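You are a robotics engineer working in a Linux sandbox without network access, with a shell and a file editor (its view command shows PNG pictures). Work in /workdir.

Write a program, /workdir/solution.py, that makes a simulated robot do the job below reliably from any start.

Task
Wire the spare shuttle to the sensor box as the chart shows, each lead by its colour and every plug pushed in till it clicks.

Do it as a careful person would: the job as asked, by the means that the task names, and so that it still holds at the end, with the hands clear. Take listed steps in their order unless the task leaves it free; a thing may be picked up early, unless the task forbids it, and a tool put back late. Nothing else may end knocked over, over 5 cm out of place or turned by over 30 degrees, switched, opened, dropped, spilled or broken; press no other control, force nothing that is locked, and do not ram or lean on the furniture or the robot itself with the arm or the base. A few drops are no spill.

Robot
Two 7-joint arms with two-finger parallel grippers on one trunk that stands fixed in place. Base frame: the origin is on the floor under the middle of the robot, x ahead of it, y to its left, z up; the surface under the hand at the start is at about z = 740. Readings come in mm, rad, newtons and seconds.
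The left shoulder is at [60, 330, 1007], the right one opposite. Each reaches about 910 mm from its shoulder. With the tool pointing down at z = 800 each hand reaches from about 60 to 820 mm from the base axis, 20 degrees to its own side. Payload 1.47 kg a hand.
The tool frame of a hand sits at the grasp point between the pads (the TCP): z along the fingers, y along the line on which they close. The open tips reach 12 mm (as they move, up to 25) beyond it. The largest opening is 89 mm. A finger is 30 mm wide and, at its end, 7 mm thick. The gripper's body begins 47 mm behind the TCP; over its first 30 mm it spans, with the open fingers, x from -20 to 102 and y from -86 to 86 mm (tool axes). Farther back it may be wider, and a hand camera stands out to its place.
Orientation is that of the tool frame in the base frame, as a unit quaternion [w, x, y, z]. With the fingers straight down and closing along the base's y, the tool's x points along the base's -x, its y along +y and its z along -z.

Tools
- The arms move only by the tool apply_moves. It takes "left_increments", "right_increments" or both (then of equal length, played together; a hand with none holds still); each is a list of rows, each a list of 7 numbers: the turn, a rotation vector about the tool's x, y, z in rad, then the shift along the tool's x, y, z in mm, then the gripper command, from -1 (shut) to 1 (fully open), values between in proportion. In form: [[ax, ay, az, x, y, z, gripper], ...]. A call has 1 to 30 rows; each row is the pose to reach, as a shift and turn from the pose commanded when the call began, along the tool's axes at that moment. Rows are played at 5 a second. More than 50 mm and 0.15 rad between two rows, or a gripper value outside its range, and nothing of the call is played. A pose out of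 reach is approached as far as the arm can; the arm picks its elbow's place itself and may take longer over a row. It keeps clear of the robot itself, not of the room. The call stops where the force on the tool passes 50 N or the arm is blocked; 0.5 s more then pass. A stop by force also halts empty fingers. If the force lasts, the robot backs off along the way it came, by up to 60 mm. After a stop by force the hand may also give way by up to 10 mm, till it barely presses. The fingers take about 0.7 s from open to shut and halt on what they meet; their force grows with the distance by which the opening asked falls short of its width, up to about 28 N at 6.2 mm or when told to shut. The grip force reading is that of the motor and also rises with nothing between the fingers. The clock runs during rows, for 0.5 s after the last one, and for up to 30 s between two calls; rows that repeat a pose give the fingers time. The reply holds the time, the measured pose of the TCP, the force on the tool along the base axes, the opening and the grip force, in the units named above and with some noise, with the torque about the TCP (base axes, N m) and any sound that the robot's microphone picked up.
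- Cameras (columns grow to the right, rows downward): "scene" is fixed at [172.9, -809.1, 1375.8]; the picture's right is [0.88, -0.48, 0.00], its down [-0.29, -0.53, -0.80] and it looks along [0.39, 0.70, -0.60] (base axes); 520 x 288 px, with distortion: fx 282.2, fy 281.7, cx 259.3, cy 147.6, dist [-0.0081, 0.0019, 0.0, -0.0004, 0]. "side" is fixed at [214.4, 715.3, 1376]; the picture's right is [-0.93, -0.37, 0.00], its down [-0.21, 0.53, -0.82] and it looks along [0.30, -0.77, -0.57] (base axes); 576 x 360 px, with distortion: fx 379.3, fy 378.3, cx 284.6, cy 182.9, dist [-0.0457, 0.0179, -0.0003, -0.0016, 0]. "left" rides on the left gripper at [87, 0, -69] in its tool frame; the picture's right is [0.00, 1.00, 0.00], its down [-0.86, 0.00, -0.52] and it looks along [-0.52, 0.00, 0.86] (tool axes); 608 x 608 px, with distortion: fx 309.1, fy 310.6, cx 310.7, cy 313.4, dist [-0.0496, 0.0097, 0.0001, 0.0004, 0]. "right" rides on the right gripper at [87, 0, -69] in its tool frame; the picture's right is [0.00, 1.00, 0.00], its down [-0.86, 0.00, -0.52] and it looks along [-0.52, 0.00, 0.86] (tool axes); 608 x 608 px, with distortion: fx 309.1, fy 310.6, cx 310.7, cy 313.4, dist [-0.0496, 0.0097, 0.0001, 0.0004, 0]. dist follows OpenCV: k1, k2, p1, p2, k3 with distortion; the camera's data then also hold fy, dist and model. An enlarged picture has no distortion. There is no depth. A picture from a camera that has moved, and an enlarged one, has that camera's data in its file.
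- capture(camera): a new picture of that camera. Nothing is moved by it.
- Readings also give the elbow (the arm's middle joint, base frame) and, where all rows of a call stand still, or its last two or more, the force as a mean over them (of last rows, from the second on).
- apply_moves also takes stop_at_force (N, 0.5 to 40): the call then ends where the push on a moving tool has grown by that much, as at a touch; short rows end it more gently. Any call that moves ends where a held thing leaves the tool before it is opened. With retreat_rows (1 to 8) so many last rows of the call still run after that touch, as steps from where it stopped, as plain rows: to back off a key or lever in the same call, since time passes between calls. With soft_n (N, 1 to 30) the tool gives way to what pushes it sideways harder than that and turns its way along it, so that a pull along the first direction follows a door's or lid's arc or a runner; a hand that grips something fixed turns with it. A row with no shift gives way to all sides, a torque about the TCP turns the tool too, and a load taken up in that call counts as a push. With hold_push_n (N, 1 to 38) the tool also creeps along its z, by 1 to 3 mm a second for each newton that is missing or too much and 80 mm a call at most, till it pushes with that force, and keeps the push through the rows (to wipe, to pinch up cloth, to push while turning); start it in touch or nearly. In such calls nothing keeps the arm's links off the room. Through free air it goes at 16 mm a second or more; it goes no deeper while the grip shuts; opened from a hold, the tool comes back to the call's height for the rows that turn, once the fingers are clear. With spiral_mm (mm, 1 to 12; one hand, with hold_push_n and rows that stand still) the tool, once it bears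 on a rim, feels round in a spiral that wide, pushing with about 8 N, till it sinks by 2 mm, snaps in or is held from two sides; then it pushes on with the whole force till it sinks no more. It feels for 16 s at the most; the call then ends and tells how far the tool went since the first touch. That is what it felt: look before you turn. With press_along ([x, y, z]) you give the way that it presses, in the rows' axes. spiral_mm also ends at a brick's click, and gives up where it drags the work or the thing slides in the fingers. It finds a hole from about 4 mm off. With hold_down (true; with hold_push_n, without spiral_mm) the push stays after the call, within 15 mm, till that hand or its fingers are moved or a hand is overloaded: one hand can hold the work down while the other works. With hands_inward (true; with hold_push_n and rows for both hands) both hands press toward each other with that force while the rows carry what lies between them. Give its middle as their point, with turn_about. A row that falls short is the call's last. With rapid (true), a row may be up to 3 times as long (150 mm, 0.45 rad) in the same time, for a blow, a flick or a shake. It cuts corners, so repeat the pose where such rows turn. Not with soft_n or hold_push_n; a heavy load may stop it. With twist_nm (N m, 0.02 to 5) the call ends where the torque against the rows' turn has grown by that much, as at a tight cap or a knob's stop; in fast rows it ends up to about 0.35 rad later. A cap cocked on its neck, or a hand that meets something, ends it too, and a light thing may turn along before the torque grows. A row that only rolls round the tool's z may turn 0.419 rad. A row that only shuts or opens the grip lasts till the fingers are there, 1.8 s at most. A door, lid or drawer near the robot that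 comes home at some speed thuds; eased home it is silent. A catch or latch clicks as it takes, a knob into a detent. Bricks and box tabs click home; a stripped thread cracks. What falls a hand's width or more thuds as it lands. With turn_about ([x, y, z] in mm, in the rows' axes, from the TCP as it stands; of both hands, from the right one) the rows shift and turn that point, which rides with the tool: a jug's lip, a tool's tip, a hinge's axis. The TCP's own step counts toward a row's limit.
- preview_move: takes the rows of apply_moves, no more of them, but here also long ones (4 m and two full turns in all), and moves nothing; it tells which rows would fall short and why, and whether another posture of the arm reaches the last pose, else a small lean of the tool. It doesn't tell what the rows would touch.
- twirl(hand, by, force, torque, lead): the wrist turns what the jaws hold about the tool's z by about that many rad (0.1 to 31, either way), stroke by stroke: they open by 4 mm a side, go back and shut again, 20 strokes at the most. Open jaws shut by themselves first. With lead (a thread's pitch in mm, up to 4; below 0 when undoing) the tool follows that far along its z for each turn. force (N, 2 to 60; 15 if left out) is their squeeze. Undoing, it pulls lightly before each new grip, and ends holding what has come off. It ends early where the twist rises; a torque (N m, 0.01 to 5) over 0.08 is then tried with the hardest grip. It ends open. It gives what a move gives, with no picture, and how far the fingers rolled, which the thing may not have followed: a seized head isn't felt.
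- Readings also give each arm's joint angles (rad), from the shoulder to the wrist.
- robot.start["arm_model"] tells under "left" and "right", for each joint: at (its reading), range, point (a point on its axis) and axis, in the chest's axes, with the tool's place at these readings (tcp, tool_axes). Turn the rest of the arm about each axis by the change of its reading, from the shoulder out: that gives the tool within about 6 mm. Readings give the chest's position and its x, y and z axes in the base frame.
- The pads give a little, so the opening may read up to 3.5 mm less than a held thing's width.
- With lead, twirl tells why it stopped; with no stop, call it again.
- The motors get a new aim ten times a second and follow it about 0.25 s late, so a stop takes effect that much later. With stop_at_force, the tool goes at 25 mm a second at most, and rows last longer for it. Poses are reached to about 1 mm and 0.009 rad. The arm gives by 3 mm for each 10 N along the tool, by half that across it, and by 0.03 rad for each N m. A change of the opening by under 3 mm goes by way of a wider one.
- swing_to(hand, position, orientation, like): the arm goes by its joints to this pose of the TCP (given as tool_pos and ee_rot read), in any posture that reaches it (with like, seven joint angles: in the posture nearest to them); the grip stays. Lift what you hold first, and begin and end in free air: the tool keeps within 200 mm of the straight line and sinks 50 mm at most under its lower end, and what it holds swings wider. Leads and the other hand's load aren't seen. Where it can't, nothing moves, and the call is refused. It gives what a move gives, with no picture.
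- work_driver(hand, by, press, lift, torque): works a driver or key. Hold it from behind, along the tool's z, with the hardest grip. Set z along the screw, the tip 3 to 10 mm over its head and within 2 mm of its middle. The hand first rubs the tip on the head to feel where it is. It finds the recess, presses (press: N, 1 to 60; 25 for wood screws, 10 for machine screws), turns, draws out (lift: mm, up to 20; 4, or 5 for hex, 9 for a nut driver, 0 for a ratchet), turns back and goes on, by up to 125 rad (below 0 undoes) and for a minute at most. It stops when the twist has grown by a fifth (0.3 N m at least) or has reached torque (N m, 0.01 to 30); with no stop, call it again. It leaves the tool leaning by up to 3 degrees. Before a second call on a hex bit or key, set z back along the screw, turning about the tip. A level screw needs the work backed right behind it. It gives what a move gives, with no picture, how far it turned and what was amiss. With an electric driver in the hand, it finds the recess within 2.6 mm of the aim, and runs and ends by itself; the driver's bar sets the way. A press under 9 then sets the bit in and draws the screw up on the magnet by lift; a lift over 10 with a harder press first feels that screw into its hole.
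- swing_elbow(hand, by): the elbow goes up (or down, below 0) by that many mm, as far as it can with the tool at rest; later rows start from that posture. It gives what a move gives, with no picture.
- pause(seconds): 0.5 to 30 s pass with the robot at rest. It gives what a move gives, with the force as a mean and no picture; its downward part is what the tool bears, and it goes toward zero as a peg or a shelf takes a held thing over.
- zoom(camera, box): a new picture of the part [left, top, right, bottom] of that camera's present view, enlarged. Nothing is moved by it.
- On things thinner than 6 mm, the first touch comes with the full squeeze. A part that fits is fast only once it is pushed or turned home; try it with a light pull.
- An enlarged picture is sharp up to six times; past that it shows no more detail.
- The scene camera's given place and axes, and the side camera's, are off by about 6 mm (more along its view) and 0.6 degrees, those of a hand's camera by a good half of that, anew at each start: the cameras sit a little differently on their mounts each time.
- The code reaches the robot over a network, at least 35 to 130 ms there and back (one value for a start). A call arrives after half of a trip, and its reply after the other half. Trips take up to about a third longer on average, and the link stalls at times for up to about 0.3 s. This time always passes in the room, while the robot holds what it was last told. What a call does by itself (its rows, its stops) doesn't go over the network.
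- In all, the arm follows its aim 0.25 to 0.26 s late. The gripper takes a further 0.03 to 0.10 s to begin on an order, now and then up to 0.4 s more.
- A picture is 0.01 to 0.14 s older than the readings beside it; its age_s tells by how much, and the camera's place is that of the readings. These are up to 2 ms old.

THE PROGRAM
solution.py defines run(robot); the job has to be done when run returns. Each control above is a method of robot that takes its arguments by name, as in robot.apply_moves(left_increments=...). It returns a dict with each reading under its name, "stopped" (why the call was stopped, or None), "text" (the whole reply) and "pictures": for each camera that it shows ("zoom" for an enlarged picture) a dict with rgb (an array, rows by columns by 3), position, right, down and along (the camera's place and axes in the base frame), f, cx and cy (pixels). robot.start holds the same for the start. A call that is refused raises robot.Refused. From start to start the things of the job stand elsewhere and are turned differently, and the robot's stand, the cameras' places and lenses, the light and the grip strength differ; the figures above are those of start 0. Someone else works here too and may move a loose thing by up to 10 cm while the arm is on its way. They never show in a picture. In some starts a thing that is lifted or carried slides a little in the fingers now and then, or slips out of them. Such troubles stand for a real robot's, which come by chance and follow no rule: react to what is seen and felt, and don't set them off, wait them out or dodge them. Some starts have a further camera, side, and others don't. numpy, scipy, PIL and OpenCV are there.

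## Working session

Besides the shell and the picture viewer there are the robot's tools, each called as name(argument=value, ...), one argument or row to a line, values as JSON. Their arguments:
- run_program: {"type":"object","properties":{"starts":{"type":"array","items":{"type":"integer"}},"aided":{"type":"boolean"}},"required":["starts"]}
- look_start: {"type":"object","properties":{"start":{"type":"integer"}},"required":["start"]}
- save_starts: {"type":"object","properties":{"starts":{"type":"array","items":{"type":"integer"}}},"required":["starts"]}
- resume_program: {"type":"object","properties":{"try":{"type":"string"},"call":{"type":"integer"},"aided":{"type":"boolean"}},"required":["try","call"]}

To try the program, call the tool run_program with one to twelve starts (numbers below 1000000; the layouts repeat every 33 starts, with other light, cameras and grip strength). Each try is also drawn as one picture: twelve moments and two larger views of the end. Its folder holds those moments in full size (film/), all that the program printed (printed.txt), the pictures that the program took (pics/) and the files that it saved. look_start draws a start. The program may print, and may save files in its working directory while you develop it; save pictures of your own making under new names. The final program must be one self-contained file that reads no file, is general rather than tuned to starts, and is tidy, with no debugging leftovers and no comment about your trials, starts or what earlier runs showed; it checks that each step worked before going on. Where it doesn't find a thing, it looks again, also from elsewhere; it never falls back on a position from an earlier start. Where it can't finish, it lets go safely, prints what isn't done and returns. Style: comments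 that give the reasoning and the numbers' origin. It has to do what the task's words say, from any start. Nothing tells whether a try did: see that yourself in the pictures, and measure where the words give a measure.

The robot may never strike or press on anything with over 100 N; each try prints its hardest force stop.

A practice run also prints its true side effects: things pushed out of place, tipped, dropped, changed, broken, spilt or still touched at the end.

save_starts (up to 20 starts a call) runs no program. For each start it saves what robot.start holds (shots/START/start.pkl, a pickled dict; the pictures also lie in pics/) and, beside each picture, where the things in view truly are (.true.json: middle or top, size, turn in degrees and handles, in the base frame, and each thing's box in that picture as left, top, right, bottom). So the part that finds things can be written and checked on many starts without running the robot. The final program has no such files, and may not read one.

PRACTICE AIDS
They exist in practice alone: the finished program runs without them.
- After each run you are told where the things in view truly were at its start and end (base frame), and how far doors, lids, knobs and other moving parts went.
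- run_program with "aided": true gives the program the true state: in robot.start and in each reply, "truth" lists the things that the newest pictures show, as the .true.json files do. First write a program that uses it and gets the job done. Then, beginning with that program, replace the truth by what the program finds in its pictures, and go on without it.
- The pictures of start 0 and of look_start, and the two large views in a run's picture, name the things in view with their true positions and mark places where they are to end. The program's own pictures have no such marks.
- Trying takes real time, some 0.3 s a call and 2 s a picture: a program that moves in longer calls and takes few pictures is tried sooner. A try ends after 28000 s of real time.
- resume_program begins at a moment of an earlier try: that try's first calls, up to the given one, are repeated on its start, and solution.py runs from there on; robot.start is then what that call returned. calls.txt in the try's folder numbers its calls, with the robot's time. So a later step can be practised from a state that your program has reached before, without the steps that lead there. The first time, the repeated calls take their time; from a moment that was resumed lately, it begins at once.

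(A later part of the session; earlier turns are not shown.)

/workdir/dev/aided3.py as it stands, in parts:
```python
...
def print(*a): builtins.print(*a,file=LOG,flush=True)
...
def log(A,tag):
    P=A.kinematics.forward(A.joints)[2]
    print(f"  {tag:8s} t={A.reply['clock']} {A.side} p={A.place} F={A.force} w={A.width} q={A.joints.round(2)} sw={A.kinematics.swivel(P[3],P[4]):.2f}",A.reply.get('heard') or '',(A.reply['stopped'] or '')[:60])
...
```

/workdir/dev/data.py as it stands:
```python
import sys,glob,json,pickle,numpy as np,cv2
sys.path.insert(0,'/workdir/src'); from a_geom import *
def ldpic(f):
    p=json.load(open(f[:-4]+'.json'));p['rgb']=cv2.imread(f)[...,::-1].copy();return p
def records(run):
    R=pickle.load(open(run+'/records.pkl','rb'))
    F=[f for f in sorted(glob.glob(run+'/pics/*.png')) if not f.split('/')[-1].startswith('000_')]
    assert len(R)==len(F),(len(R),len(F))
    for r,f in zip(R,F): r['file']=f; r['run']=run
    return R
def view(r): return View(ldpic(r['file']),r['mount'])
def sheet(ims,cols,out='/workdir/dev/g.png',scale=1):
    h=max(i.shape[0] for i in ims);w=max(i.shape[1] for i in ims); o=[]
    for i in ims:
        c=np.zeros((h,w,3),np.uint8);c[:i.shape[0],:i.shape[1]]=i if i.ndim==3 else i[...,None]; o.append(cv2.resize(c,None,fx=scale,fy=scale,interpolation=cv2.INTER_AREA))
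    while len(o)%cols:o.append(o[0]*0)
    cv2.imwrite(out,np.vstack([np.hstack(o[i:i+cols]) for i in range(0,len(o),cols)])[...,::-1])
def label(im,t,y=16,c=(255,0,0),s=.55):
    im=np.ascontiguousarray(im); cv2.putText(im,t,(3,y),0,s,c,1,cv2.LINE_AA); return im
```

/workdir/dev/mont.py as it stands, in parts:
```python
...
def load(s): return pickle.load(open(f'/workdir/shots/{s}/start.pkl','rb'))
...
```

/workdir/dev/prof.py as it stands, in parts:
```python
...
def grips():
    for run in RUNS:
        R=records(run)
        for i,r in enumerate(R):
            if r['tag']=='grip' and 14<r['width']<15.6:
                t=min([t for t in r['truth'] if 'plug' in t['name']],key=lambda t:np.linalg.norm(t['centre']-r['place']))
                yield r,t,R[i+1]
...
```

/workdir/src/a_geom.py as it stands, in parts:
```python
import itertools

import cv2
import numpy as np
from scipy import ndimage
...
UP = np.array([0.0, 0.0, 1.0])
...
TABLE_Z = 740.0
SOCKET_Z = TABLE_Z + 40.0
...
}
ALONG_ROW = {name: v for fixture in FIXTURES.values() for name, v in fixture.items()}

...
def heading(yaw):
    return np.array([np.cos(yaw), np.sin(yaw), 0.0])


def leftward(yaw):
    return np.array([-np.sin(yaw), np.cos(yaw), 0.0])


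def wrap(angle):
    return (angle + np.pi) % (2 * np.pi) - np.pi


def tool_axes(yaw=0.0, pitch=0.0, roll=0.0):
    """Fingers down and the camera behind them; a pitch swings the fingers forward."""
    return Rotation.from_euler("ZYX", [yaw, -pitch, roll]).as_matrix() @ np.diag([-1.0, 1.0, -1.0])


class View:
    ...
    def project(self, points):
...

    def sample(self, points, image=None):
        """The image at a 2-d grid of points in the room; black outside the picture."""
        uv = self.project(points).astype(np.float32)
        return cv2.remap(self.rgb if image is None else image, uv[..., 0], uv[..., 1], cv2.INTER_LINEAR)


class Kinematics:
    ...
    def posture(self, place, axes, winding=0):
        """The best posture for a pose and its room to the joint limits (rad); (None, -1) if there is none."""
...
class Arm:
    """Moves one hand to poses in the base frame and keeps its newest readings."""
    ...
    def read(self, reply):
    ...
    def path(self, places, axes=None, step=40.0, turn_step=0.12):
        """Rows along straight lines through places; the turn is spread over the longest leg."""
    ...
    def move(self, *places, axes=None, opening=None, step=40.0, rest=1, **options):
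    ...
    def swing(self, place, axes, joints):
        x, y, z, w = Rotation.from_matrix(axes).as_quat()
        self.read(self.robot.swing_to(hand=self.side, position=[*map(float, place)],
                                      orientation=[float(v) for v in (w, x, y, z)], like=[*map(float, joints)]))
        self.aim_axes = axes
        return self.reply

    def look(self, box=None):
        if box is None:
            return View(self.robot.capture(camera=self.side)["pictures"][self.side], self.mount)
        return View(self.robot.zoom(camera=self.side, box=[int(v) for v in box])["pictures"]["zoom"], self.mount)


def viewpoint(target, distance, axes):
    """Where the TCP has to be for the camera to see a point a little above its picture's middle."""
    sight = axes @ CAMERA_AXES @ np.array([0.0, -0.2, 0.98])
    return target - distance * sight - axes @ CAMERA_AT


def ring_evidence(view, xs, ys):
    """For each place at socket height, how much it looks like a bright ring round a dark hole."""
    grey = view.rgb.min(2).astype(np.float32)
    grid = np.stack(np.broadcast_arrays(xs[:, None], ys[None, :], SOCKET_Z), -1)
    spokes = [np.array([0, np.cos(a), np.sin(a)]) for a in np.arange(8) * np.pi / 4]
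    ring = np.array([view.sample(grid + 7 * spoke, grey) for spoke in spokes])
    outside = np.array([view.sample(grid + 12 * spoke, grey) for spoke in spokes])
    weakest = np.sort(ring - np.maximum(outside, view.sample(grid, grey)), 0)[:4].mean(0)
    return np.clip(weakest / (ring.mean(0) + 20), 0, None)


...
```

```bash
cd /workdir; cat > dev/held.py <<'E'
import sys,time; sys.path.insert(0,'dev')
from prof import *
RIMS=[(0.4,4.0,1),(11.1,7.5,1),(20.0,7.5,1),(41.5,7.5,1)]
def outline(eye):
    """points (behind tip, sideways, up) in pairs along the contour"""
    pts=[];w=[]
    for a,r,k in RIMS:
        ph=np.radians(np.linspace(-70,70,15)); pts.append(np.c_[np.full(15,a),r*np.sin(ph),r*np.cos(ph)])
    for (a0,a1),r in(((2,6),4.),((12,19),7.5),((22,40),7.5)):
        for s in(-1,1): pts.append(np.c_[np.linspace(a0,a1,5),np.full(5,s*r),np.full(5,.08*r)])
    return pts
def fit(v,place,axes,dbg=False):
    L=cv2.GaussianBlur(np.log(v.rgb.astype(np.float32)+12),(0,0),2.0)
    gx,gy=[cv2.Sobel(L,cv2.CV_32F,*o,scale=1/8) for o in((1,0),(0,1))]
    curves=outline(0)
    def score(X):
        x,y,z,th=X.T
        d=np.c_[-np.cos(th),0*th,-np.sin(th)]; u=np.c_[np.sin(th),0*th,-np.cos(th)]
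        c=np.c_[x,y,z]; tot=0; parts=[]
        for k,cur in enumerate(curves):
            P=c[:,None]+(20-cur[None,:,:1])*d[:,None]+cur[None,:,1:2]*np.array([0,1,0])+cur[None,:,2:]*u[:,None]
            uv=v.project(P@axes.T+place).astype(np.float32); t=np.gradient(uv,axis=1); t/=np.linalg.norm(t,axis=-1,keepdims=True)
            g=cv2.remap(gx,uv[...,0],uv[...,1],cv2.INTER_LINEAR)*t[...,1:]-cv2.remap(gy,uv[...,0],uv[...,1],cv2.INTER_LINEAR)*t[...,:1]
            g=np.linalg.norm(g.mean(1),axis=-1); s=np.sqrt(g)*(1 if k<4 else .4); tot=tot+s; parts.append(s)
        return tot
    grid=lambda *a:np.stack(np.meshgrid(*a,indexing='ij'),-1).reshape(-1,len(a))
    X=grid(np.arange(-28,0,.3),[0],np.arange(12,27,1.),np.radians(np.arange(-24,24.1,3)))
    s=score(X); b=X[s.argmax()]
    for it in range(2):
        X=grid(np.arange(-.4,.41,.1),np.arange(-.4,.41,.2),np.arange(-1,1.1,.25),np.radians(np.arange(-2,2.1,1))); X[:,0]-=1.3*X[:,2]; X=X+b; s=score(X); b=X[s.argmax()]
    return b,s.max()
if __name__=='__main__':
    np.set_printoptions(precision=2,suppress=True); E=[]
    for r,t,p in grips():
        if p['tag']!='pre': continue
        t2=min([t for t in p['truth'] if 'plug' in t['name']],key=lambda t:np.linalg.norm(t['centre']-p['place']))
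        t0=time.time(); b,s=fit(view(p),p['place'],p['axes'])
        d=p['axes']@[-np.cos(b[3]),0,-np.sin(b[3])]; tip=p['place']+p['axes']@b[:3]+20*d
        th=np.radians(t2['tilt']-90); c=np.array(t2['centre'])
        if t['tilt']==90 and t['centre'][2]<748.1 and t2['tilt']==90: c[2]=747.4+p['place'][2]-r['place'][2]
        true=c+26.5*np.array([np.cos(th),0,-np.sin(th)])
        e=tip-true; E.append([e[0],b[1],e[2],np.degrees(np.arcsin(d[2]))+t2['tilt']-90,s])
        if abs(e[2])>1.2 or t2['tilt']!=90: print(p['file'][9:],t2['name'],t2['tilt'],np.array(E[-1]))
    print(len(E),time.time()-t0,'\n',np.percentile(E,[0,5,50,95,100],axis=0))
E
python3 dev/held.py
```

```text
start1/pics/083_zoom.png orange plug 90 [ 3.16  0.   -1.46  3.73  2.13]
start1/pics/113_zoom.png orange plug 90 [  4.28   0.4  -12.05 -15.25   1.72]
start1/pics/143_zoom.png black plug 90 [ 9.02  0.   -4.74  5.89  2.08]
start1/pics/169_zoom.png black plug 90 [ 5.29  0.2  -2.62  1.7   2.26]
start1/pics/195_zoom.png yellow plug 90 [ 11.72   0.2   -2.92 -11.68   1.88]
start1/pics/220_zoom.png yellow plug 90 [10.28  0.2  -5.01  7.    1.87]
start1/pics/245_zoom.png blue plug 90 [ 17.77   0.8   -4.45 -18.46   2.09]
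start1/pics/271_zoom.png blue plug 90 [11.05  0.4  -4.95  8.23  1.97]
start1/pics/296_zoom.png green plug 90 [ 6.37  0.4  -1.83  8.77  1.95]
start2/pics/112_zoom.png orange plug 90 [ 3.58 -0.4  -2.    1.23  2.08]
start2/pics/139_zoom.png black plug 91 [ -9.66   0.     1.21 -16.29   1.45]
start2/pics/208_zoom.png blue plug 90 [ 13.91  -0.2    2.96 -14.     2.  ]
start2/pics/234_zoom.png blue plug 90 [ -9.69   0.     3.03 -11.     1.66]
start2/pics/284_zoom.png green plug 98 [10.87  0.2   4.88 16.14  1.81]
start5/pics/083_zoom.png orange plug 91 [-0.76  0.4  16.39 22.88  1.61]
start5/pics/137_zoom.png black plug 90 [ 12.54  -0.2    3.83 -11.89   2.03]
start5/pics/163_zoom.png black plug 90 [ 12.96   0.4    2.59 -11.88   1.96]
start5/pics/213_zoom.png blue plug 96 [ 10.49  -0.4    3.04 -19.89   2.08]
start5/pics/267_zoom.png green plug 90 [  7.05   0.    -7.71 -33.06   1.38]
start5/pics/292_zoom.png green plug 90 [ 17.19   0.6    2.2  -13.     1.72]
start6/pics/083_zoom.png orange plug 90 [ 5.47  0.   -3.11  4.94  2.  ]
start6/pics/112_zoom.png orange plug 89 [10.2   0.4  -6.78  2.11  1.74]
start6/pics/142_zoom.png black plug 90 [ 11.61   0.6    3.08 -15.89   2.03]
start6/pics/199_zoom.png yellow plug 90 [ 9.39  0.6   7.93 -8.05  1.88]
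start6/pics/224_zoom.png yellow plug 90 [ 6.45  0.2  -3.94  1.66  2.07]
start6/pics/250_zoom.png blue plug 90 [ 9.95  0.2   3.85 22.77  1.52]
start6/pics/275_zoom.png blue plug 90 [  9.78   0.2   -7.89 -20.89   1.91]
start6/pics/303_zoom.png green plug 90 [ 16.51   0.    -7.04 -19.35   2.31]
start7/pics/082_zoom.png orange plug 90 [ 5.17  0.   -3.13  1.89  2.09]
start7/pics/110_zoom.png orange plug 90 [ 14.2   -0.2    1.59 -12.12   2.05]
start7/pics/137_zoom.png black plug 90 [ 13.27  -0.2   -3.74 -22.11   2.17]
start7/pics/164_zoom.png black plug 91 [-0.35 -0.6   2.43  1.23  2.28]
start7/pics/190_zoom.png yellow plug 94 [ 2.62 -0.2   1.54  8.    2.22]
start7/pics/215_zoom.png yellow plug 90 [-1.9  -0.6   1.7  -0.34  1.83]
start7/pics/241_zoom.png blue plug 90 [-7.45  0.   15.76 22.89  1.89]
start7/pics/268_zoom.png blue plug 90 [ 18.29  -0.2   -1.99 -22.     2.09]
start7/pics/293_zoom.png green plug 90 [ 6.8   0.   -4.3   3.    2.15]
start7/pics/318_zoom.png green plug 90 [ 3.53 -0.6   8.55 32.02  1.77]
start8/pics/082_zoom.png orange plug 90 [ 3.32 -0.2  -1.5   1.    2.17]
start8/pics/111_zoom.png orange plug 89 [ 4.84  0.   -2.66  1.77  2.04]
start8/pics/142_zoom.png black plug 90 [ 4.25  0.   -2.03  0.66  2.39]
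start8/pics/194_zoom.png yellow plug 92 [2.87 0.2  0.51 4.18 2.36]
start8/pics/219_zoom.png yellow plug 90 [ 4.62  0.   -1.83  1.89  2.17]
start8/pics/246_zoom.png blue plug 89 [ 6.3   0.4  -4.17  2.    2.25]
start8/pics/271_zoom.png blue plug 90 [  9.07   0.2    3.25 -15.34   2.2 ]
start8/pics/321_zoom.png green plug 90 [ 5.53  0.2  -2.53  2.11  2.19]
start10/pics/084_zoom.png orange plug 90 [  5.23   0.2    3.93 -19.19   1.8 ]
start10/pics/111_zoom.png orange plug 90 [3.55 0.   5.61 3.9  1.47]
start10/pics/166_zoom.png black plug 90 [  9.56   0.6    2.89 -12.88   2.11]
start10/pics/191_zoom.png yellow plug 90 [  9.39   0.2    2.28 -12.66   2.13]
start10/pics/242_zoom.png blue plug 91 [ 12.5   -0.2    4.49 -10.89   1.87]
start10/pics/269_zoom.png blue plug 90 [ 12.19   0.2    4.68 -10.11   2.05]
start10/pics/293_zoom.png green plug 90 [ 14.18   0.8   -1.42 -22.66   1.87]
start10/pics/321_zoom.png green plug 90 [ 11.5   -0.6   -1.78 -24.     1.65]
start11/pics/083_zoom.png orange plug 90 [ 6.52  0.4  -4.27  3.89  2.21]
start11/pics/111_zoom.png orange plug 90 [ 2.56  0.2  -2.43  1.11  2.06]
start11/pics/138_zoom.png black plug 90 [ 2.1  -0.2  -2.69  1.34  2.12]
start11/pics/164_zoom.png black plug 90 [ 1.31 -0.2  -1.98  0.77  2.53]
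start11/pics/190_zoom.png yellow plug 90 [ 0.52  0.   -1.2   1.    2.16]
start11/pics/218_zoom.png yellow plug 90 [ 6.01  0.4  -4.35  2.    2.01]
start11/pics/246_zoom.png blue plug 90 [ 4.4  -0.2  -2.6   4.26  2.09]
start11/pics/271_zoom.png blue plug 90 [ 3.04 -0.2  -2.87  1.11  2.37]
start11/pics/295_zoom.png green plug 90 [ 9.95  0.6  -4.74  7.46  1.97]
start11/pics/321_zoom.png green plug 90 [ 3.71  0.4  -1.77  2.34  1.83]
start12/pics/083_zoom.png orange plug 90 [ 11.36  -0.2    4.55 -18.1    1.95]
start12/pics/113_zoom.png orange plug 90 [ 2.7   0.   -1.37  1.11  2.29]
start12/pics/144_zoom.png black plug 90 [ 3.88  0.2  -1.93  3.89  2.24]
start12/pics/200_zoom.png yellow plug 90 [ 3.72  0.2  -2.17  2.23  2.14]
start12/pics/248_zoom.png blue plug 91 [ 6.12  0.2  -2.42  5.23  1.94]
start12/pics/275_zoom.png blue plug 90 [ 3.83  0.2  -2.52  2.11  2.38]
start12/pics/299_zoom.png green plug 90 [ 3.38  0.2  -1.5   1.77  2.34]
start12/pics/327_zoom.png green plug 88 [ 7.33 -0.2   4.69 11.    1.73]
start15/pics/111_zoom.png orange plug 90 [ 7.54  0.2  -3.82  2.66  1.97]
start15/pics/140_zoom.png black plug 90 [ 5.66 -0.2  -2.33  0.89  2.68]
start15/pics/166_zoom.png black plug 90 [ 7.71  0.   -3.24  4.87  2.21]
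start15/pics/215_zoom.png blue plug 90 [ 4.15  0.4  -1.28  1.89  2.17]
start16/pics/083_zoom.png orange plug 90 [ 6.98  0.2  -4.69  1.54  1.79]
start16/pics/110_zoom.png orange plug 90 [-2.03  0.    1.85 -0.    1.8 ]
start16/pics/138_zoom.png black plug 90 [ 4.4   0.   -2.33  3.11  1.97]
start16/pics/164_zoom.png black plug 90 [-1.88  0.2  11.34 24.    1.74]
start16/pics/190_zoom.png yellow plug 90 [ 3.3   0.6   8.09 15.35  1.78]
start16/pics/216_zoom.png yellow plug 90 [ 7.27 -0.4  -3.67  4.11  1.85]
start16/pics/242_zoom.png blue plug 90 [11.94  0.8   4.31 -7.45  1.89]
start16/pics/267_zoom.png blue plug 90 [  4.95   0.    -4.47 -20.64   1.52]
start16/pics/292_zoom.png green plug 90 [ 5.65  0.2  -3.28  3.81  1.99]
start16/pics/317_zoom.png green plug 90 [ 3.62  0.   -1.43  1.89  2.3 ]
101 0.38762760162353516 
 [[-14.99  -0.8  -12.05 -33.06   1.38]
 [ -1.9   -0.6   -5.01 -22.23   1.59]
 [  5.65   0.    -1.42   1.23   2.03]
 [ 14.65   0.6    7.93  16.14   2.38]
 [ 19.43   0.8   16.39  32.02   2.68]]
```

```bash
cd /workdir; cat > dev/hand.py <<'E'
def run(robot):
    L,R=Arm(robot,'left'),Arm(robot,'right')
    P=np.array([450,180,930.]); ims=[]
    ax=tool_axes(np.pi/2,1.0); V=viewpoint(P+[0,0,40],420,ax)
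    q=min([R.kinematics.posture(V,ax,w) for w in(0,1)],key=lambda c:-c[1])
    R.swing(V,ax,q[0]); R.move(rest=2)
    for yaw,op in((0,22),(np.pi/2,22),(np.pi/2,15)):
        a=tool_axes(yaw); L.swing(P,a,L.kinematics.posture(P,a,0)[0]); L.move(opening=op,rest=3)
        v=R.look(); u=v.project(P+[0,0,60]); v=R.look([u[0]-120,u[1]-120,u[0]+120,u[1]+120])
        G=L.place+np.arange(200,-40,-.4)[:,None,None]*UP+np.arange(-120,120,.4)[None,:,None]*heading(0)
        im=np.ascontiguousarray(v.sample(G))
        for z in range(-20,200,20): cv2.putText(im,str(z),(0,int((200-z)/.4)),0,.4,(255,0,0)); cv2.line(im,(0,int((200-z)/.4)),(600,int((200-z)/.4)),(255,0,0))
        for x in range(-100,120,20): cv2.putText(im,str(x),(int((x+120)/.4),10),0,.4,(255,0,0)); cv2.line(im,(int((x+120)/.4),0),(int((x+120)/.4),600),(255,0,0))
        ims.append(im)
    cv2.imwrite('hand.png',np.hstack(ims)[...,::-1])
E
cat src/a_geom.py dev/hand.py > solution.py
```

```text
(no output)
```

run_program(
  starts=[0],
  aided=true,
)

```text
start 0: the program ran to its end; ended at 19 s after 14 calls; force stops 0; side effects: none; picture: runs/012_start0/film.png
truly, at the start (base frame, mm): yellow lead middle [442.0, -60.0, 743.0]; yellow plug middle [586.0, -12.0, 747.0], turned -97.0 degrees; yellow plug middle [571.0, -139.0, 747.0], turned -97.0 degrees; blue lead middle [457.0, 321.0, 743.0]; blue plug middle [601.0, 369.0, 747.0], turned -96.0 degrees; blue plug middle [587.0, 242.0, 747.0], turned -96.0 degrees; orange lead middle [430.0, -321.0, 743.0]; orange plug middle [500.0, -186.0, 747.0], turned -53.0 degrees; orange plug middle [578.0, -288.0, 747.0], turned -53.0 degrees; black lead middle [348.0, -1.0, 740.0]; black plug middle [480.0, 69.0, 747.0], turned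 -90.0 degrees; black plug middle [490.0, -58.0, 747.0], turned -87.0 degrees; green lead middle [370.0, -481.0, 741.0]; green plug middle [460.0, -357.0, 748.0], turned -61.0 degrees; green plug middle [521.0, -470.0, 747.0], turned -61.0 degrees
truly, at the end (base frame, mm): yellow lead middle [442.0, -60.0, 743.0]; yellow plug middle [586.0, -12.0, 747.0], turned -97.0 degrees; yellow plug middle [571.0, -139.0, 747.0], turned -97.0 degrees; blue lead middle [457.0, 321.0, 743.0]; blue plug middle [601.0, 369.0, 747.0], turned -96.0 degrees; blue plug middle [587.0, 242.0, 747.0], turned -96.0 degrees; orange lead middle [430.0, -321.0, 743.0]; orange plug middle [500.0, -186.0, 747.0], turned -53.0 degrees; orange plug middle [578.0, -288.0, 747.0], turned -53.0 degrees; black lead middle [348.0, -1.0, 740.0]; black plug middle [480.0, 69.0, 747.0], turned -90.0 degrees; black plug middle [490.0, -58.0, 747.0], turned -87.0 degrees; green lead middle [370.0, -481.0, 741.0]; green plug middle [460.0, -357.0, 748.0], turned -61.0 degrees; green plug middle [521.0, -470.0, 747.0], turned -61.0 degrees
```

View /workdir/runs/012_start0/hand.png

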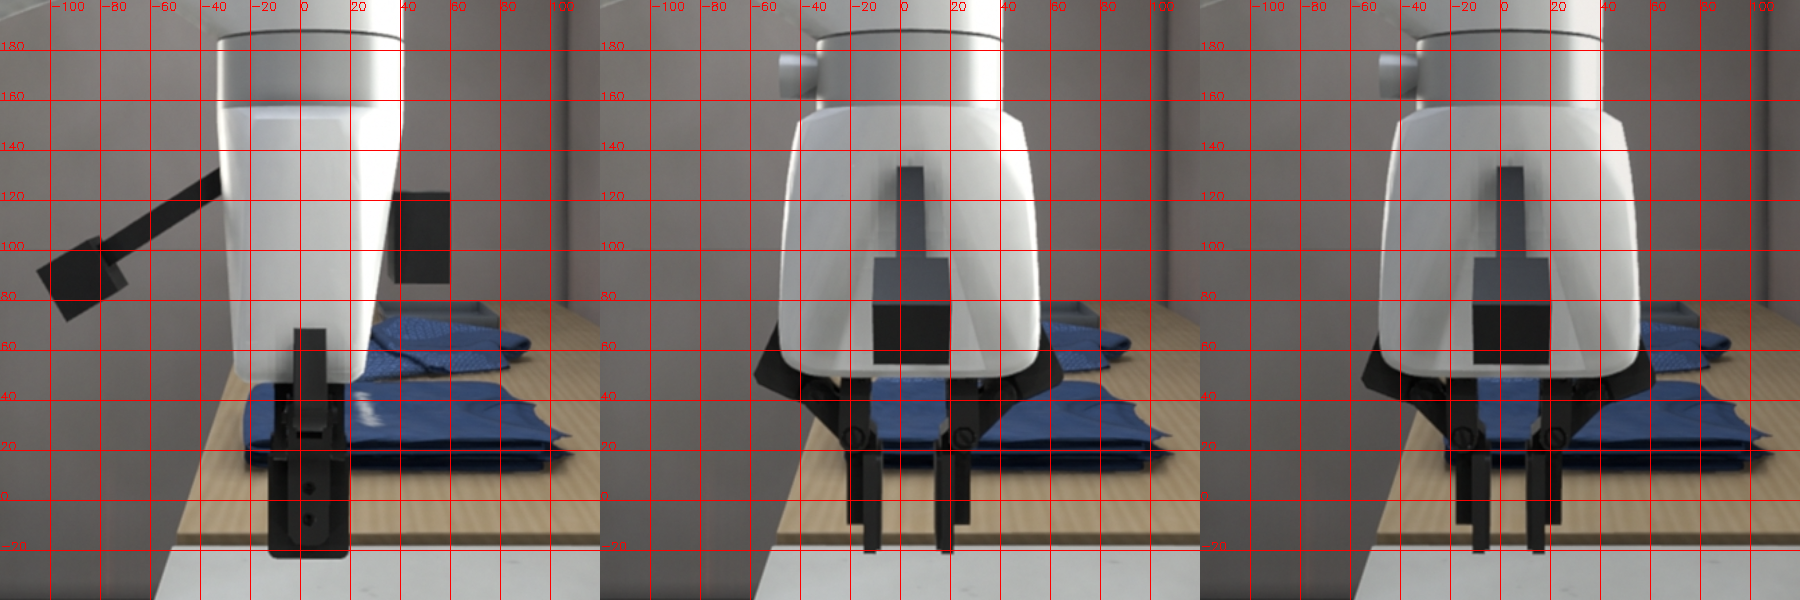

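```bash
cd /workdir; cat > src/c_see.py <<'E'


# ---------------------------------------------------------------- the leads on the table

def ramp(value, zero, one):
    return np.clip((value - zero) / (one - zero), 0, 1)


def lattice(*ranges):
    """All combinations of some lists of numbers, one to a row."""
    return np.stack(np.meshgrid(*ranges, indexing="ij"), -1).reshape(-1, len(ranges))


def rectangle(back, front, inner, outer, cell=1.5):
    """Points (ahead, to the left) that fill a strip on either side of an axis."""
    def span(a, b):
        return np.linspace(a, b, int(np.ceil((b - a) / cell)) + 1)
    return lattice(span(back, front), np.unique(np.r_[span(inner, outer), -span(inner, outer)]))


def placed(points, place, yaw):
    """Points (ahead, to the left) as x, y in the room, for one pose or for arrays of them."""
    cos, sin = np.cos(yaw)[..., None], np.sin(yaw)[..., None]
    ahead, left = points.T
    return np.asarray(place)[..., None, :2] + np.stack([cos * ahead - sin * left, sin * ahead + cos * left], -1)


def colour_layers(image):
    """How much each pixel of an image, divided by its white, shows each of the four bright colours."""
    hue, saturation, value = cv2.split(cv2.cvtColor(image.astype(np.float32), cv2.COLOR_RGB2HSV))
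    vivid = ramp(saturation, 0.25, 0.45) * ramp(saturation * value, 0.08, 0.16)
    return {colour: vivid * (np.abs(wrap(np.radians(hue - middle))) < np.radians(spread))
            for colour, (middle, spread) in HUES.items()}


@dataclass(eq=False)
class Plug:
    """A loose plug: the middle of its coloured body (x, y), where it points, and the run of its cable."""
    colour: str
    place: np.ndarray
    yaw: float
    score: float
    cable: np.ndarray = None


class TableMap:
    """The table from above, a pixel to the millimetre: where each lead's colour is seen."""

    PLUG_SHAPE = [(rectangle(-9, 9, 0, 5.5), 3), (rectangle(-20, -13, 0, 2.5), 1), (rectangle(-31, -23, 0, 1), 0.5),
                  (rectangle(-10, 10, 9.5, 11), -1), (rectangle(-22, -15, 7, 8.5), -0.5),
                  (rectangle(13.5, 20, 0, 6), -1.5), (rectangle(21, 30, 0, 3), -0.5)]

    def __init__(self, views, bench, low, high):
        self.bench, self.low = bench, np.array(low[:2], float)
        xs, ys = np.arange(low[0], high[0]), np.arange(low[1], high[1])
        self.points = lattice(xs, ys).reshape(len(xs), len(ys), 2)
        grid = np.dstack([self.points, np.full(self.points.shape[:2], PLUG_Z - 2)])
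        free = bench.clearance(self.points) > 10
        self.seen = np.zeros(free.shape, np.float32)
        self.layers = {colour: self.seen.copy() for colour in COLOURS}
        for view in views:
            inside = view.sample(grid, view.clear_part()) > 0.99
            if not (inside & free).any():
                continue
            image = view.sample(grid).astype(np.float32)
            image /= np.median(image[inside & free], axis=0)
            layers = colour_layers(image)
            # Black is what is much darker than the table right round it; wide dark areas (floor, box) are not.
            table = cv2.morphologyEx(cv2.blur(image.min(2), (3, 3)), cv2.MORPH_CLOSE, np.ones((35, 35)))
            layers["black"] = ramp(image.max(2) / (table + 0.01), 0.68, 0.5) * (1 - sum(layers.values()))
            usable = inside & free & (table > 0.45)
            self.seen = np.maximum(self.seen, usable)
            for colour in COLOURS:
                self.layers[colour] = np.maximum(self.layers[colour], layers[colour] * usable)

    def at(self, layer, points):
        index = np.moveaxis(points - self.low, -1, 0)
        return ndimage.map_coordinates(layer, index, order=1, mode="constant", output=np.float32)

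    def foreign(self, colour):
        return np.max([layer for other, layer in self.layers.items() if other != colour], axis=0)

    def evidence(self, colour):
        """1 where the colour shows, -1 on bare table, 0 where it could be hidden."""
        own = self.layers[colour]
        return own - (1 - own) * (1 - self.foreign(colour)) * self.seen

    def plugs(self, colour):
        """The loose plugs of one colour, the surest first."""
        evidence = self.evidence(colour)
        hidden_or_own = np.where(evidence > -0.3, np.maximum(evidence, 0), -1)
        bare = 1 - 2 * self.layers[colour]

        def score(poses):
            total = 0
            for points, weight in self.PLUG_SHAPE:
                layer = hidden_or_own if weight > 0 else bare
                total = total + abs(weight) * self.at(layer, placed(points, poses, poses[:, 2])).mean(-1)
            return total / sum(abs(weight) for _, weight in self.PLUG_SHAPE)

        # A 15 mm body fills most of a 15 mm square, the 5 mm cable a third of it.
        bulk = cv2.GaussianBlur(cv2.blur(self.layers[colour], (13, 13)), (0, 0), 2)
        peaks = (bulk == ndimage.maximum_filter(bulk, 9)) & (bulk > 0.55)
        found = []
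        for start in self.points[peaks][np.argsort(-bulk[peaks])[:12]]:
            pose = np.r_[start, 0.0]
            for shifts, turns in (([-4, 0, 4], np.arange(0, 360, 12)), (np.arange(-3, 3.1, 1.5), np.arange(-9, 10, 3)),
                                  (np.arange(-1, 1.1, 0.5), np.arange(-3, 3.1, 1))):
                poses = pose + lattice(shifts, shifts, np.radians(turns))
                scores = score(poses)
                pose = poses[scores.argmax()]
            found.append(Plug(colour, pose[:2], wrap(pose[2]), scores.max()))
        plugs = []
        for plug in sorted(found, key=lambda plug: -plug.score):
            if plug.score > PLUG_MATCH and all(np.linalg.norm(plug.place - other.place) > 12 for other in plugs):
                plug.cable = self.trace(evidence, plug)
                plugs.append(plug)
        return plugs

    def trace(self, evidence, plug):
        """Follow the cable back from a plug, in 4 mm steps, as rows of x, y and the heading towards the plug."""
        place, yaw = plug.place - 20 * heading(plug.yaw)[:2], plug.yaw
        turns = np.radians(np.arange(-30, 31, 3))
        probe = rectangle(-14, -2, 0, 1, cell=1)
        run = []
        for _ in range(62):
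            scores = self.at(evidence, placed(probe, place, yaw + turns)).mean(-1) - 0.6 * turns ** 2
            if scores.max() < -0.4:
                break
            yaw += turns[scores.argmax()]
            place = place - 4 * heading(yaw)[:2]
            run.append([*place, yaw])
        return np.array(run).reshape(-1, 3)
E
python3 - <<'E'
s=open('/workdir/src/a_geom.py').read()
s=s.replace("import itertools\n\n","import itertools\nfrom dataclasses import dataclass\n\n")
i=s.index("def ring_evidence")
open('/workdir/src/b_bench.py','w').write("\n\n# ---------------------------------------------------------------- the bench and the cameras' mounts\n\n"+s[i:])
open('/workdir/dev/old_geom.py','w').write(s)
s=s[:i].rstrip()+"\n"
s=s.replace('''ALONG_ROW = {name''','''FIXTURE_SPANS = [(-125, 125), (160, 345), (-415, -145)]
PLUG_Z = TABLE_Z + 7.4
HUES = {"yellow": (50, 16), "orange": (14, 20), "green": (137, 40), "blue": (221, 35)}
COLOURS = (*HUES, "black")
PLUG_MATCH = 0.6
ALONG_ROW = {name''')
s=s.replace('''    def sample(self, points, image=None):''','''    def clear_part(self):
        """1 in the part of a hand's plain picture that its own open fingers leave free."""
        part = np.zeros(self.rgb.shape[:2], np.float32)
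        part[1:350, 1:-1] = 1
        part[350:500, 215:400] = 1
        return part

    def sample(self, points, image=None):''')
open('/workdir/src/a_geom.py','w').write(s)
s=open('/workdir/src/b_bench.py').read()
s=s.replace("def ring_evidence",'''class Bench:
    """The row of sockets: `middle` is that of port 3, `yaw` the heading along which plugs go in."""

    def __init__(self, middle, yaw):
        self.middle, self.yaw = middle, yaw
        self.inward, self.left = heading(yaw), leftward(yaw)

    def point(self, before=0.0, left=0.0, z=SOCKET_Z):
        return self.middle - before * self.inward + left * self.left + (z - SOCKET_Z) * UP

    def socket(self, name):
        return self.point(left=ALONG_ROW[name])

    def clearance(self, points):
        """How far points (x, y) are from the box, the valve and the shuttle; 0 on or behind them."""
        offset = points[..., :2] - self.middle[:2]
        before, left = -offset @ self.inward[:2], offset @ self.left[:2]
        beside = np.min([np.maximum(low - left, left - high) for low, high in FIXTURE_SPANS], axis=0)
        return np.hypot(np.maximum(before, 0), np.maximum(beside, 0))


def ring_evidence''',1)
open('/workdir/src/b_bench.py','w').write(s)
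E
sed -i "s#sys.path.insert(0,'/workdir/src'); from a_geom import \*#exec(''.join(open(f).read() for f in sorted(glob.glob('/workdir/src/*.py'))))#" dev/data.py
cat > dev/t_map.py <<'E'
import sys,time; sys.path.insert(0,'dev')
from data import *
def bench_of(run):
    S=pickle.load(open(run+'/cal.pkl','rb'))[1]
    return Bench(np.r_[S['3'][:2],780],0.) if isinstance(S,dict) else Bench(*S)
PAINT=dict(yellow=(230,200,0),orange=(255,100,0),green=(0,170,0),blue=(0,60,255),black=(0,0,0))
def paint(m,plugs):
    im=np.where(m.seen[...,None]>0,255.,200.)*np.ones(3)
    for c,l in m.layers.items(): im=im*(1-l[...,None])+l[...,None]*np.array(PAINT[c])
    im=np.ascontiguousarray(im.astype(np.uint8)); px=lambda p:np.round((p[...,:2]-m.low)[...,::-1]).astype(np.int32)
    for p in plugs:
        cv2.polylines(im,[px(placed(np.array([[-11,-8],[11,-8],[31,0],[11,8],[-11,8]]),p.place,p.yaw))],1,(255,0,255))
        if len(p.cable): cv2.polylines(im,[px(p.cable)],0,(255,0,255))
    return np.ascontiguousarray(im[::-1,::-1])
if __name__=='__main__':
  ims=[];E=[];T=0;n=0;FP=[]
  for s in (1,2,5,6,7,8,10,11,12,15,16):
    run=f'runs/011_start{s}'; R=[r for r in records(run) if r['tag']=='survey']; b=bench_of(run)
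    for r1,r2 in zip(R[::2],R[1::2]):
        t0=time.time(); m=TableMap([view(r1),view(r2)],b,b.middle+[-340,-640,0],b.middle+[40,600,0]); P=[p for c in COLOURS for p in m.plugs(c)]; T+=time.time()-t0; n+=1
        tr={(t['name'],tuple(t['centre'])):t for t in r1['truth']+r2['truth'] if 'plug' in t['name'] and t['centre'][2]<770}; used=[]; bad=False
        for t in tr.values():
            y=np.radians(t['yaw']+90); c=np.array(t['centre'][:2])-4.5*heading(y)[:2]
            q=[p for p in P if p.colour+' plug'==t['name'] and np.linalg.norm(p.place-c)<9 and p not in used]
            if not q: print('miss',r1['file'][9:],t['name'],t['centre']); bad=True; continue
            p=q[0]; used.append(p); E.append([(p.place-c)@heading(y)[:2],(p.place-c)@leftward(y)[:2],np.degrees(wrap(p.yaw-y)),p.score,len(p.cable)])
        for p in P:
            if p not in used: FP.append(round(float(p.score),2)); bad=True
        if bad and len(ims)<8: ims.append(label(paint(m,P),r1['file'][9:]))
  np.set_printoptions(precision=2,suppress=True); print(T/n,len(E),'FP',sorted(FP)[::-1][:30],len(FP),'\n',np.percentile(E,[0,1,10,50,90,99,100],axis=0)); 
  if ims: sheet(ims,2,scale=.75)
E
python3 dev/t_map.py 2>&1 | tail -30
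```

```text
miss start12/pics/126_left.png green plug [598.0, -239.0, 747.0]
miss start12/pics/155_left.png green plug [598.0, -239.0, 747.0]
miss start12/pics/183_left.png green plug [598.0, -239.0, 747.0]
miss start12/pics/212_left.png green plug [598.0, -239.0, 747.0]
miss start12/pics/231_left.png green plug [598.0, -239.0, 747.0]
miss start12/pics/259_left.png green plug [598.0, -239.0, 747.0]
miss start12/pics/283_left.png green plug [598.0, -239.0, 747.0]
miss start16/pics/093_left.png black plug [501.0, 64.0, 747.0]
0.5603269171123663 653 FP [0.94, 0.9, 0.9, 0.9, 0.9, 0.89, 0.89, 0.89, 0.89, 0.89, 0.89, 0.89, 0.89, 0.89, 0.89, 0.89, 0.89, 0.89, 0.89, 0.88, 0.88, 0.88, 0.88, 0.88, 0.88, 0.88, 0.88, 0.88, 0.88, 0.88] 1885 
 [[ -7.85  -8.04 -19.     0.71   1.  ]
 [ -3.32  -4.66 -11.48   0.76  62.  ]
 [ -0.27  -1.77  -7.     0.84  62.  ]
 [  1.38   0.25   0.     0.97  62.  ]
 [  3.4    3.09   7.     1.    62.  ]
 [  6.27   5.31  11.48   1.    62.  ]
 [  7.43   6.57 154.     1.    62.  ]]
```

View /workdir/dev/g.png

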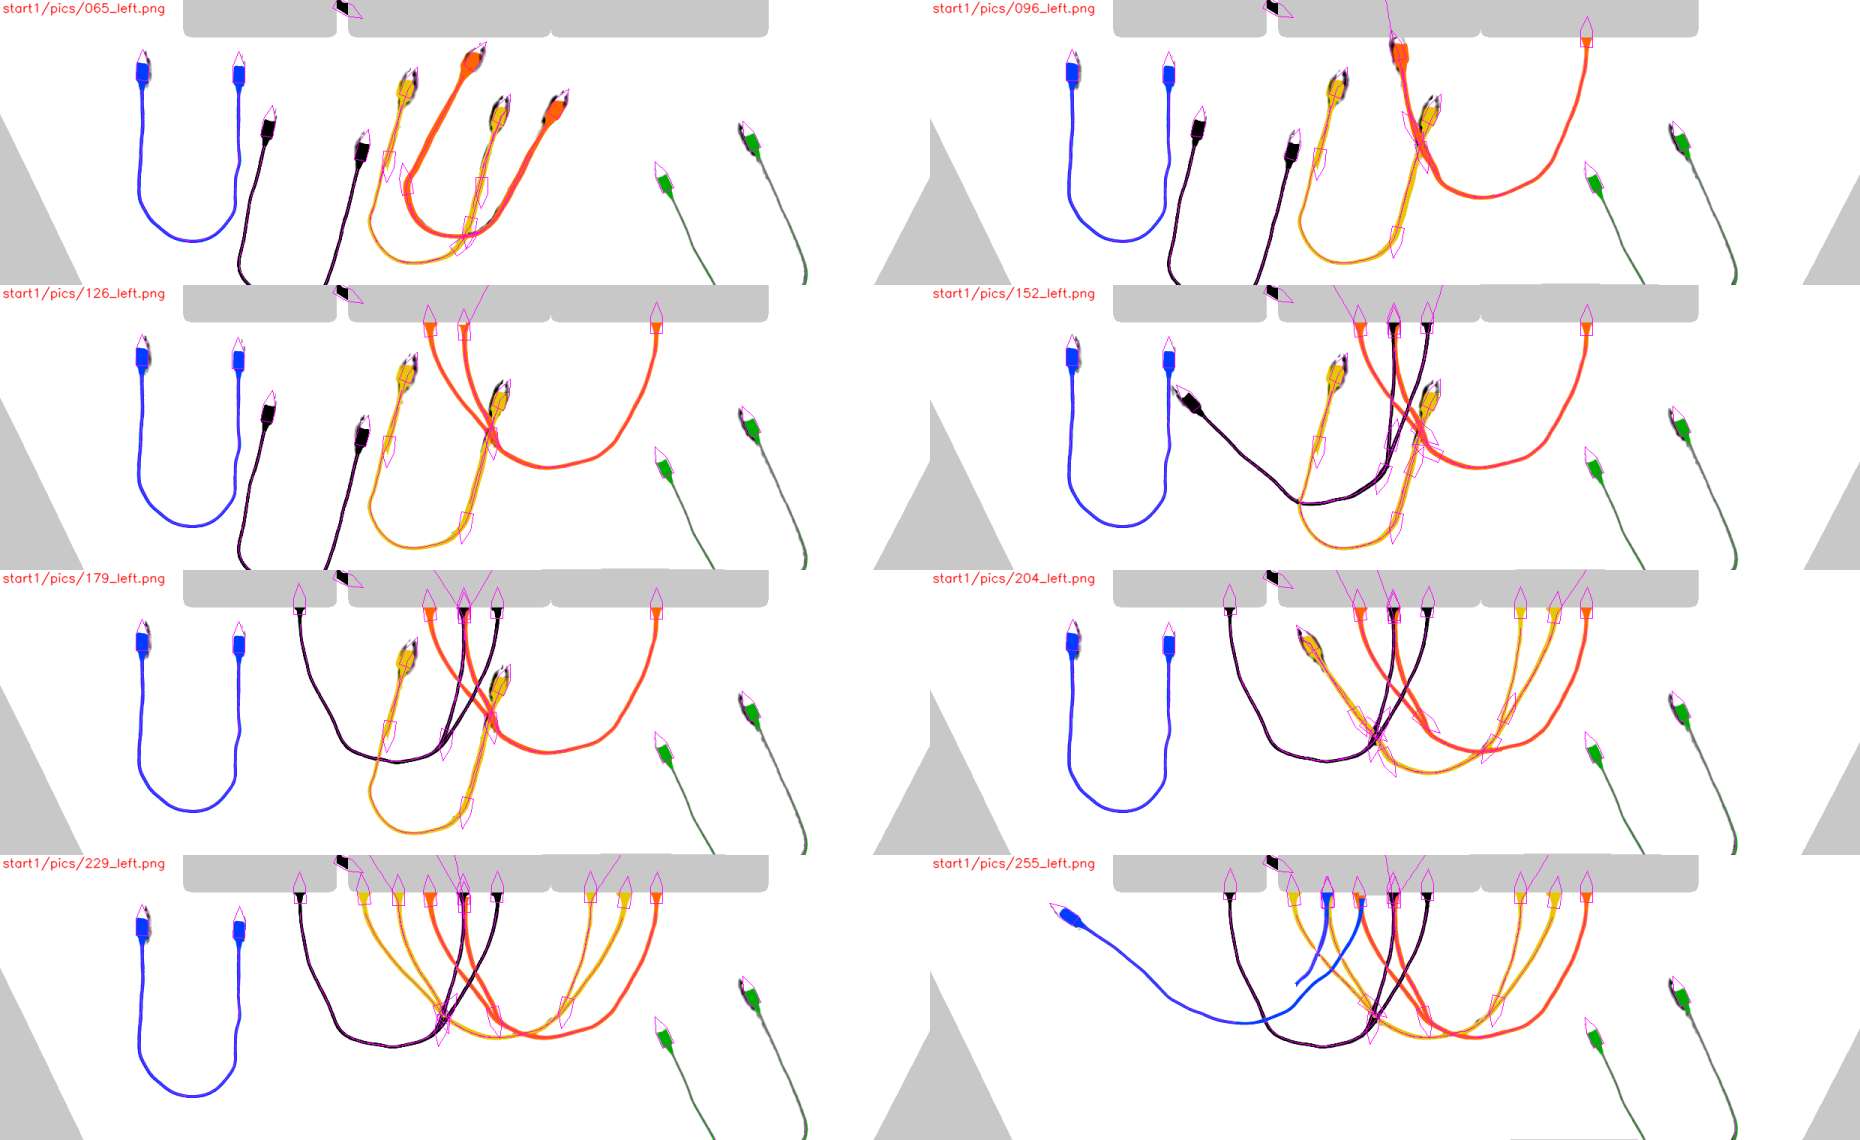

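```bash
cd /workdir; python3 - <<'E'
s=open('src/a_geom.py').read()
s=s.replace('HUES = {"yellow": (50, 16), "orange": (14, 20), "green": (137, 40), "blue": (221, 35)}','HUES = {"yellow": (50, 16, 0.76), "orange": (14, 20, 0.74), "green": (137, 40, 0.54), "blue": (221, 35, 0.63)}').replace("PLUG_MATCH = 0.6","PLUG_MATCH = 0.4")
open('src/a_geom.py','w').write(s)
s=open('src/c_see.py').read()
a=s.index("    vivid = ramp(saturation, 0.25"); b=s.index("@dataclass")
s=s[:a]+'''    lit = ramp(saturation * value, 0.08, 0.16)
    return {colour: lit * ramp(saturation / full, 0.4, 0.65) * (np.abs(wrap(np.radians(hue - middle))) < np.radians(spread))
            for colour, (middle, spread, full) in HUES.items()}


'''+s[b:]
a=s.index("    PLUG_SHAPE = ["); b=s.index("    def at(self")
s=s[:a]+'''    BODY = rectangle(-9, 9, 0, 6)
    TAIL = np.vstack([rectangle(-20, -13, 0, 2.5), rectangle(-31, -23, 0, 1)])
    FLANKS = np.vstack([rectangle(-10, 10, 9.5, 11), rectangle(-22, -15, 7, 8.5)])
    NOSE = np.vstack([rectangle(13.5, 20, 0, 6), rectangle(21, 30, 0, 3)])

    def __init__(self, views, bench, low, high):
        self.bench, self.low = bench, np.array(low[:2], float)
        xs, ys = np.arange(low[0], high[0]), np.arange(low[1], high[1])
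        self.points = lattice(xs, ys).reshape(len(xs), len(ys), 2)
        grid = np.dstack([self.points, np.full(self.points.shape[:2], PLUG_Z - 2)])
        free = bench.clearance(self.points) > 6
        image, nearest = np.zeros(grid.shape, np.float32), np.full(free.shape, np.inf)
        for view in views:
            inside = (view.sample(grid, view.clear_part()) > 0.99) & free
            distance = np.linalg.norm(grid - view.place, axis=-1)
            best = inside & (distance < nearest)
            if best.any():
                pixels = view.sample(grid)
                # Most of what is seen is the grey table, which gives each picture's white.
                image[best] = pixels[best] / np.median(pixels[inside], axis=0)
                nearest[best] = distance[best]
        # Black is what is much darker than the table right round it; wide dark areas (the floor) are not.
        table = cv2.morphologyEx(cv2.blur(image.min(2), (3, 3)), cv2.MORPH_CLOSE, np.ones((35, 35)))
        self.seen = (np.isfinite(nearest) & (table > 0.45)).astype(np.float32)
        self.layers = {colour: layer * self.seen for colour, layer in colour_layers(image).items()}
        bright = cv2.dilate(sum(self.layers.values()), np.ones((3, 3)))
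        black = ramp(image.max(2) / (table + 0.01), 0.6, 0.45) * (1 - bright) * self.seen
        # The shadows along other plugs are as dark, but not 4 mm wide.
        core = cv2.morphologyEx(black, cv2.MORPH_OPEN, cv2.getStructuringElement(cv2.MORPH_ELLIPSE, (3, 3)))
        self.layers["black"] = core

'''+s[b:]
a=s.index("        hidden_or_own ="); b=s.index("        # A 15 mm body")
s=s[:a]+'''        own = self.layers[colour]
        likely = np.maximum(own, 0.7 * self.foreign(colour))

        def score(poses):
            body, tail, flanks, nose = (self.at(layer, placed(part, poses, poses[:, 2])).mean(-1) for layer, part in (
                (likely, self.BODY), (likely, self.TAIL), (own, self.FLANKS), (own, self.NOSE)))
            return body ** 3 * (0.5 + 0.5 * tail) * (1 - 0.7 * flanks) * (1 - nose)

'''+s[b:]
s=s.replace("bulk = cv2.GaussianBlur(cv2.blur(self.layers[colour], (13, 13)), (0, 0), 2)","bulk = cv2.GaussianBlur(cv2.blur(own, (13, 13)), (0, 0), 2)").replace("(bulk > 0.55)","(bulk > 0.45)")
open('src/c_see.py','w').write(s)
E
python3 dev/t_map.py 2>&1 | tail -30
```

```text
miss start5/pics/276_left.png yellow plug [579.0, -96.0, 747.0]
miss start5/pics/301_left.png yellow plug [579.0, -96.0, 747.0]
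miss start12/pics/126_left.png green plug [598.0, -239.0, 747.0]
miss start12/pics/155_left.png green plug [598.0, -239.0, 747.0]
miss start12/pics/183_left.png green plug [598.0, -239.0, 747.0]
miss start12/pics/212_left.png green plug [598.0, -239.0, 747.0]
miss start12/pics/231_left.png green plug [598.0, -239.0, 747.0]
miss start12/pics/259_left.png green plug [598.0, -239.0, 747.0]
miss start12/pics/283_left.png yellow plug [624.0, -1.0, 748.0]
miss start12/pics/283_left.png green plug [598.0, -239.0, 747.0]
0.3852530707997724 651 FP [0.62, 0.58, 0.52, 0.5, 0.49, 0.49, 0.49, 0.48, 0.48, 0.48, 0.47, 0.47, 0.47, 0.47, 0.46, 0.46, 0.46, 0.45, 0.45, 0.45, 0.45, 0.44, 0.44, 0.44, 0.44, 0.44, 0.44, 0.44, 0.44, 0.43] 72 
 [[-4.76 -3.03 -6.    0.48  1.  ]
 [-2.48 -1.7  -3.    0.57 62.  ]
 [-0.63 -1.02 -1.    0.89 62.  ]
 [ 0.85  0.1   0.    0.99 62.  ]
 [ 2.78  2.07  2.    1.   62.  ]
 [ 4.6   3.1   5.    1.   62.  ]
 [ 5.62  3.59  6.    1.   62.  ]]
```

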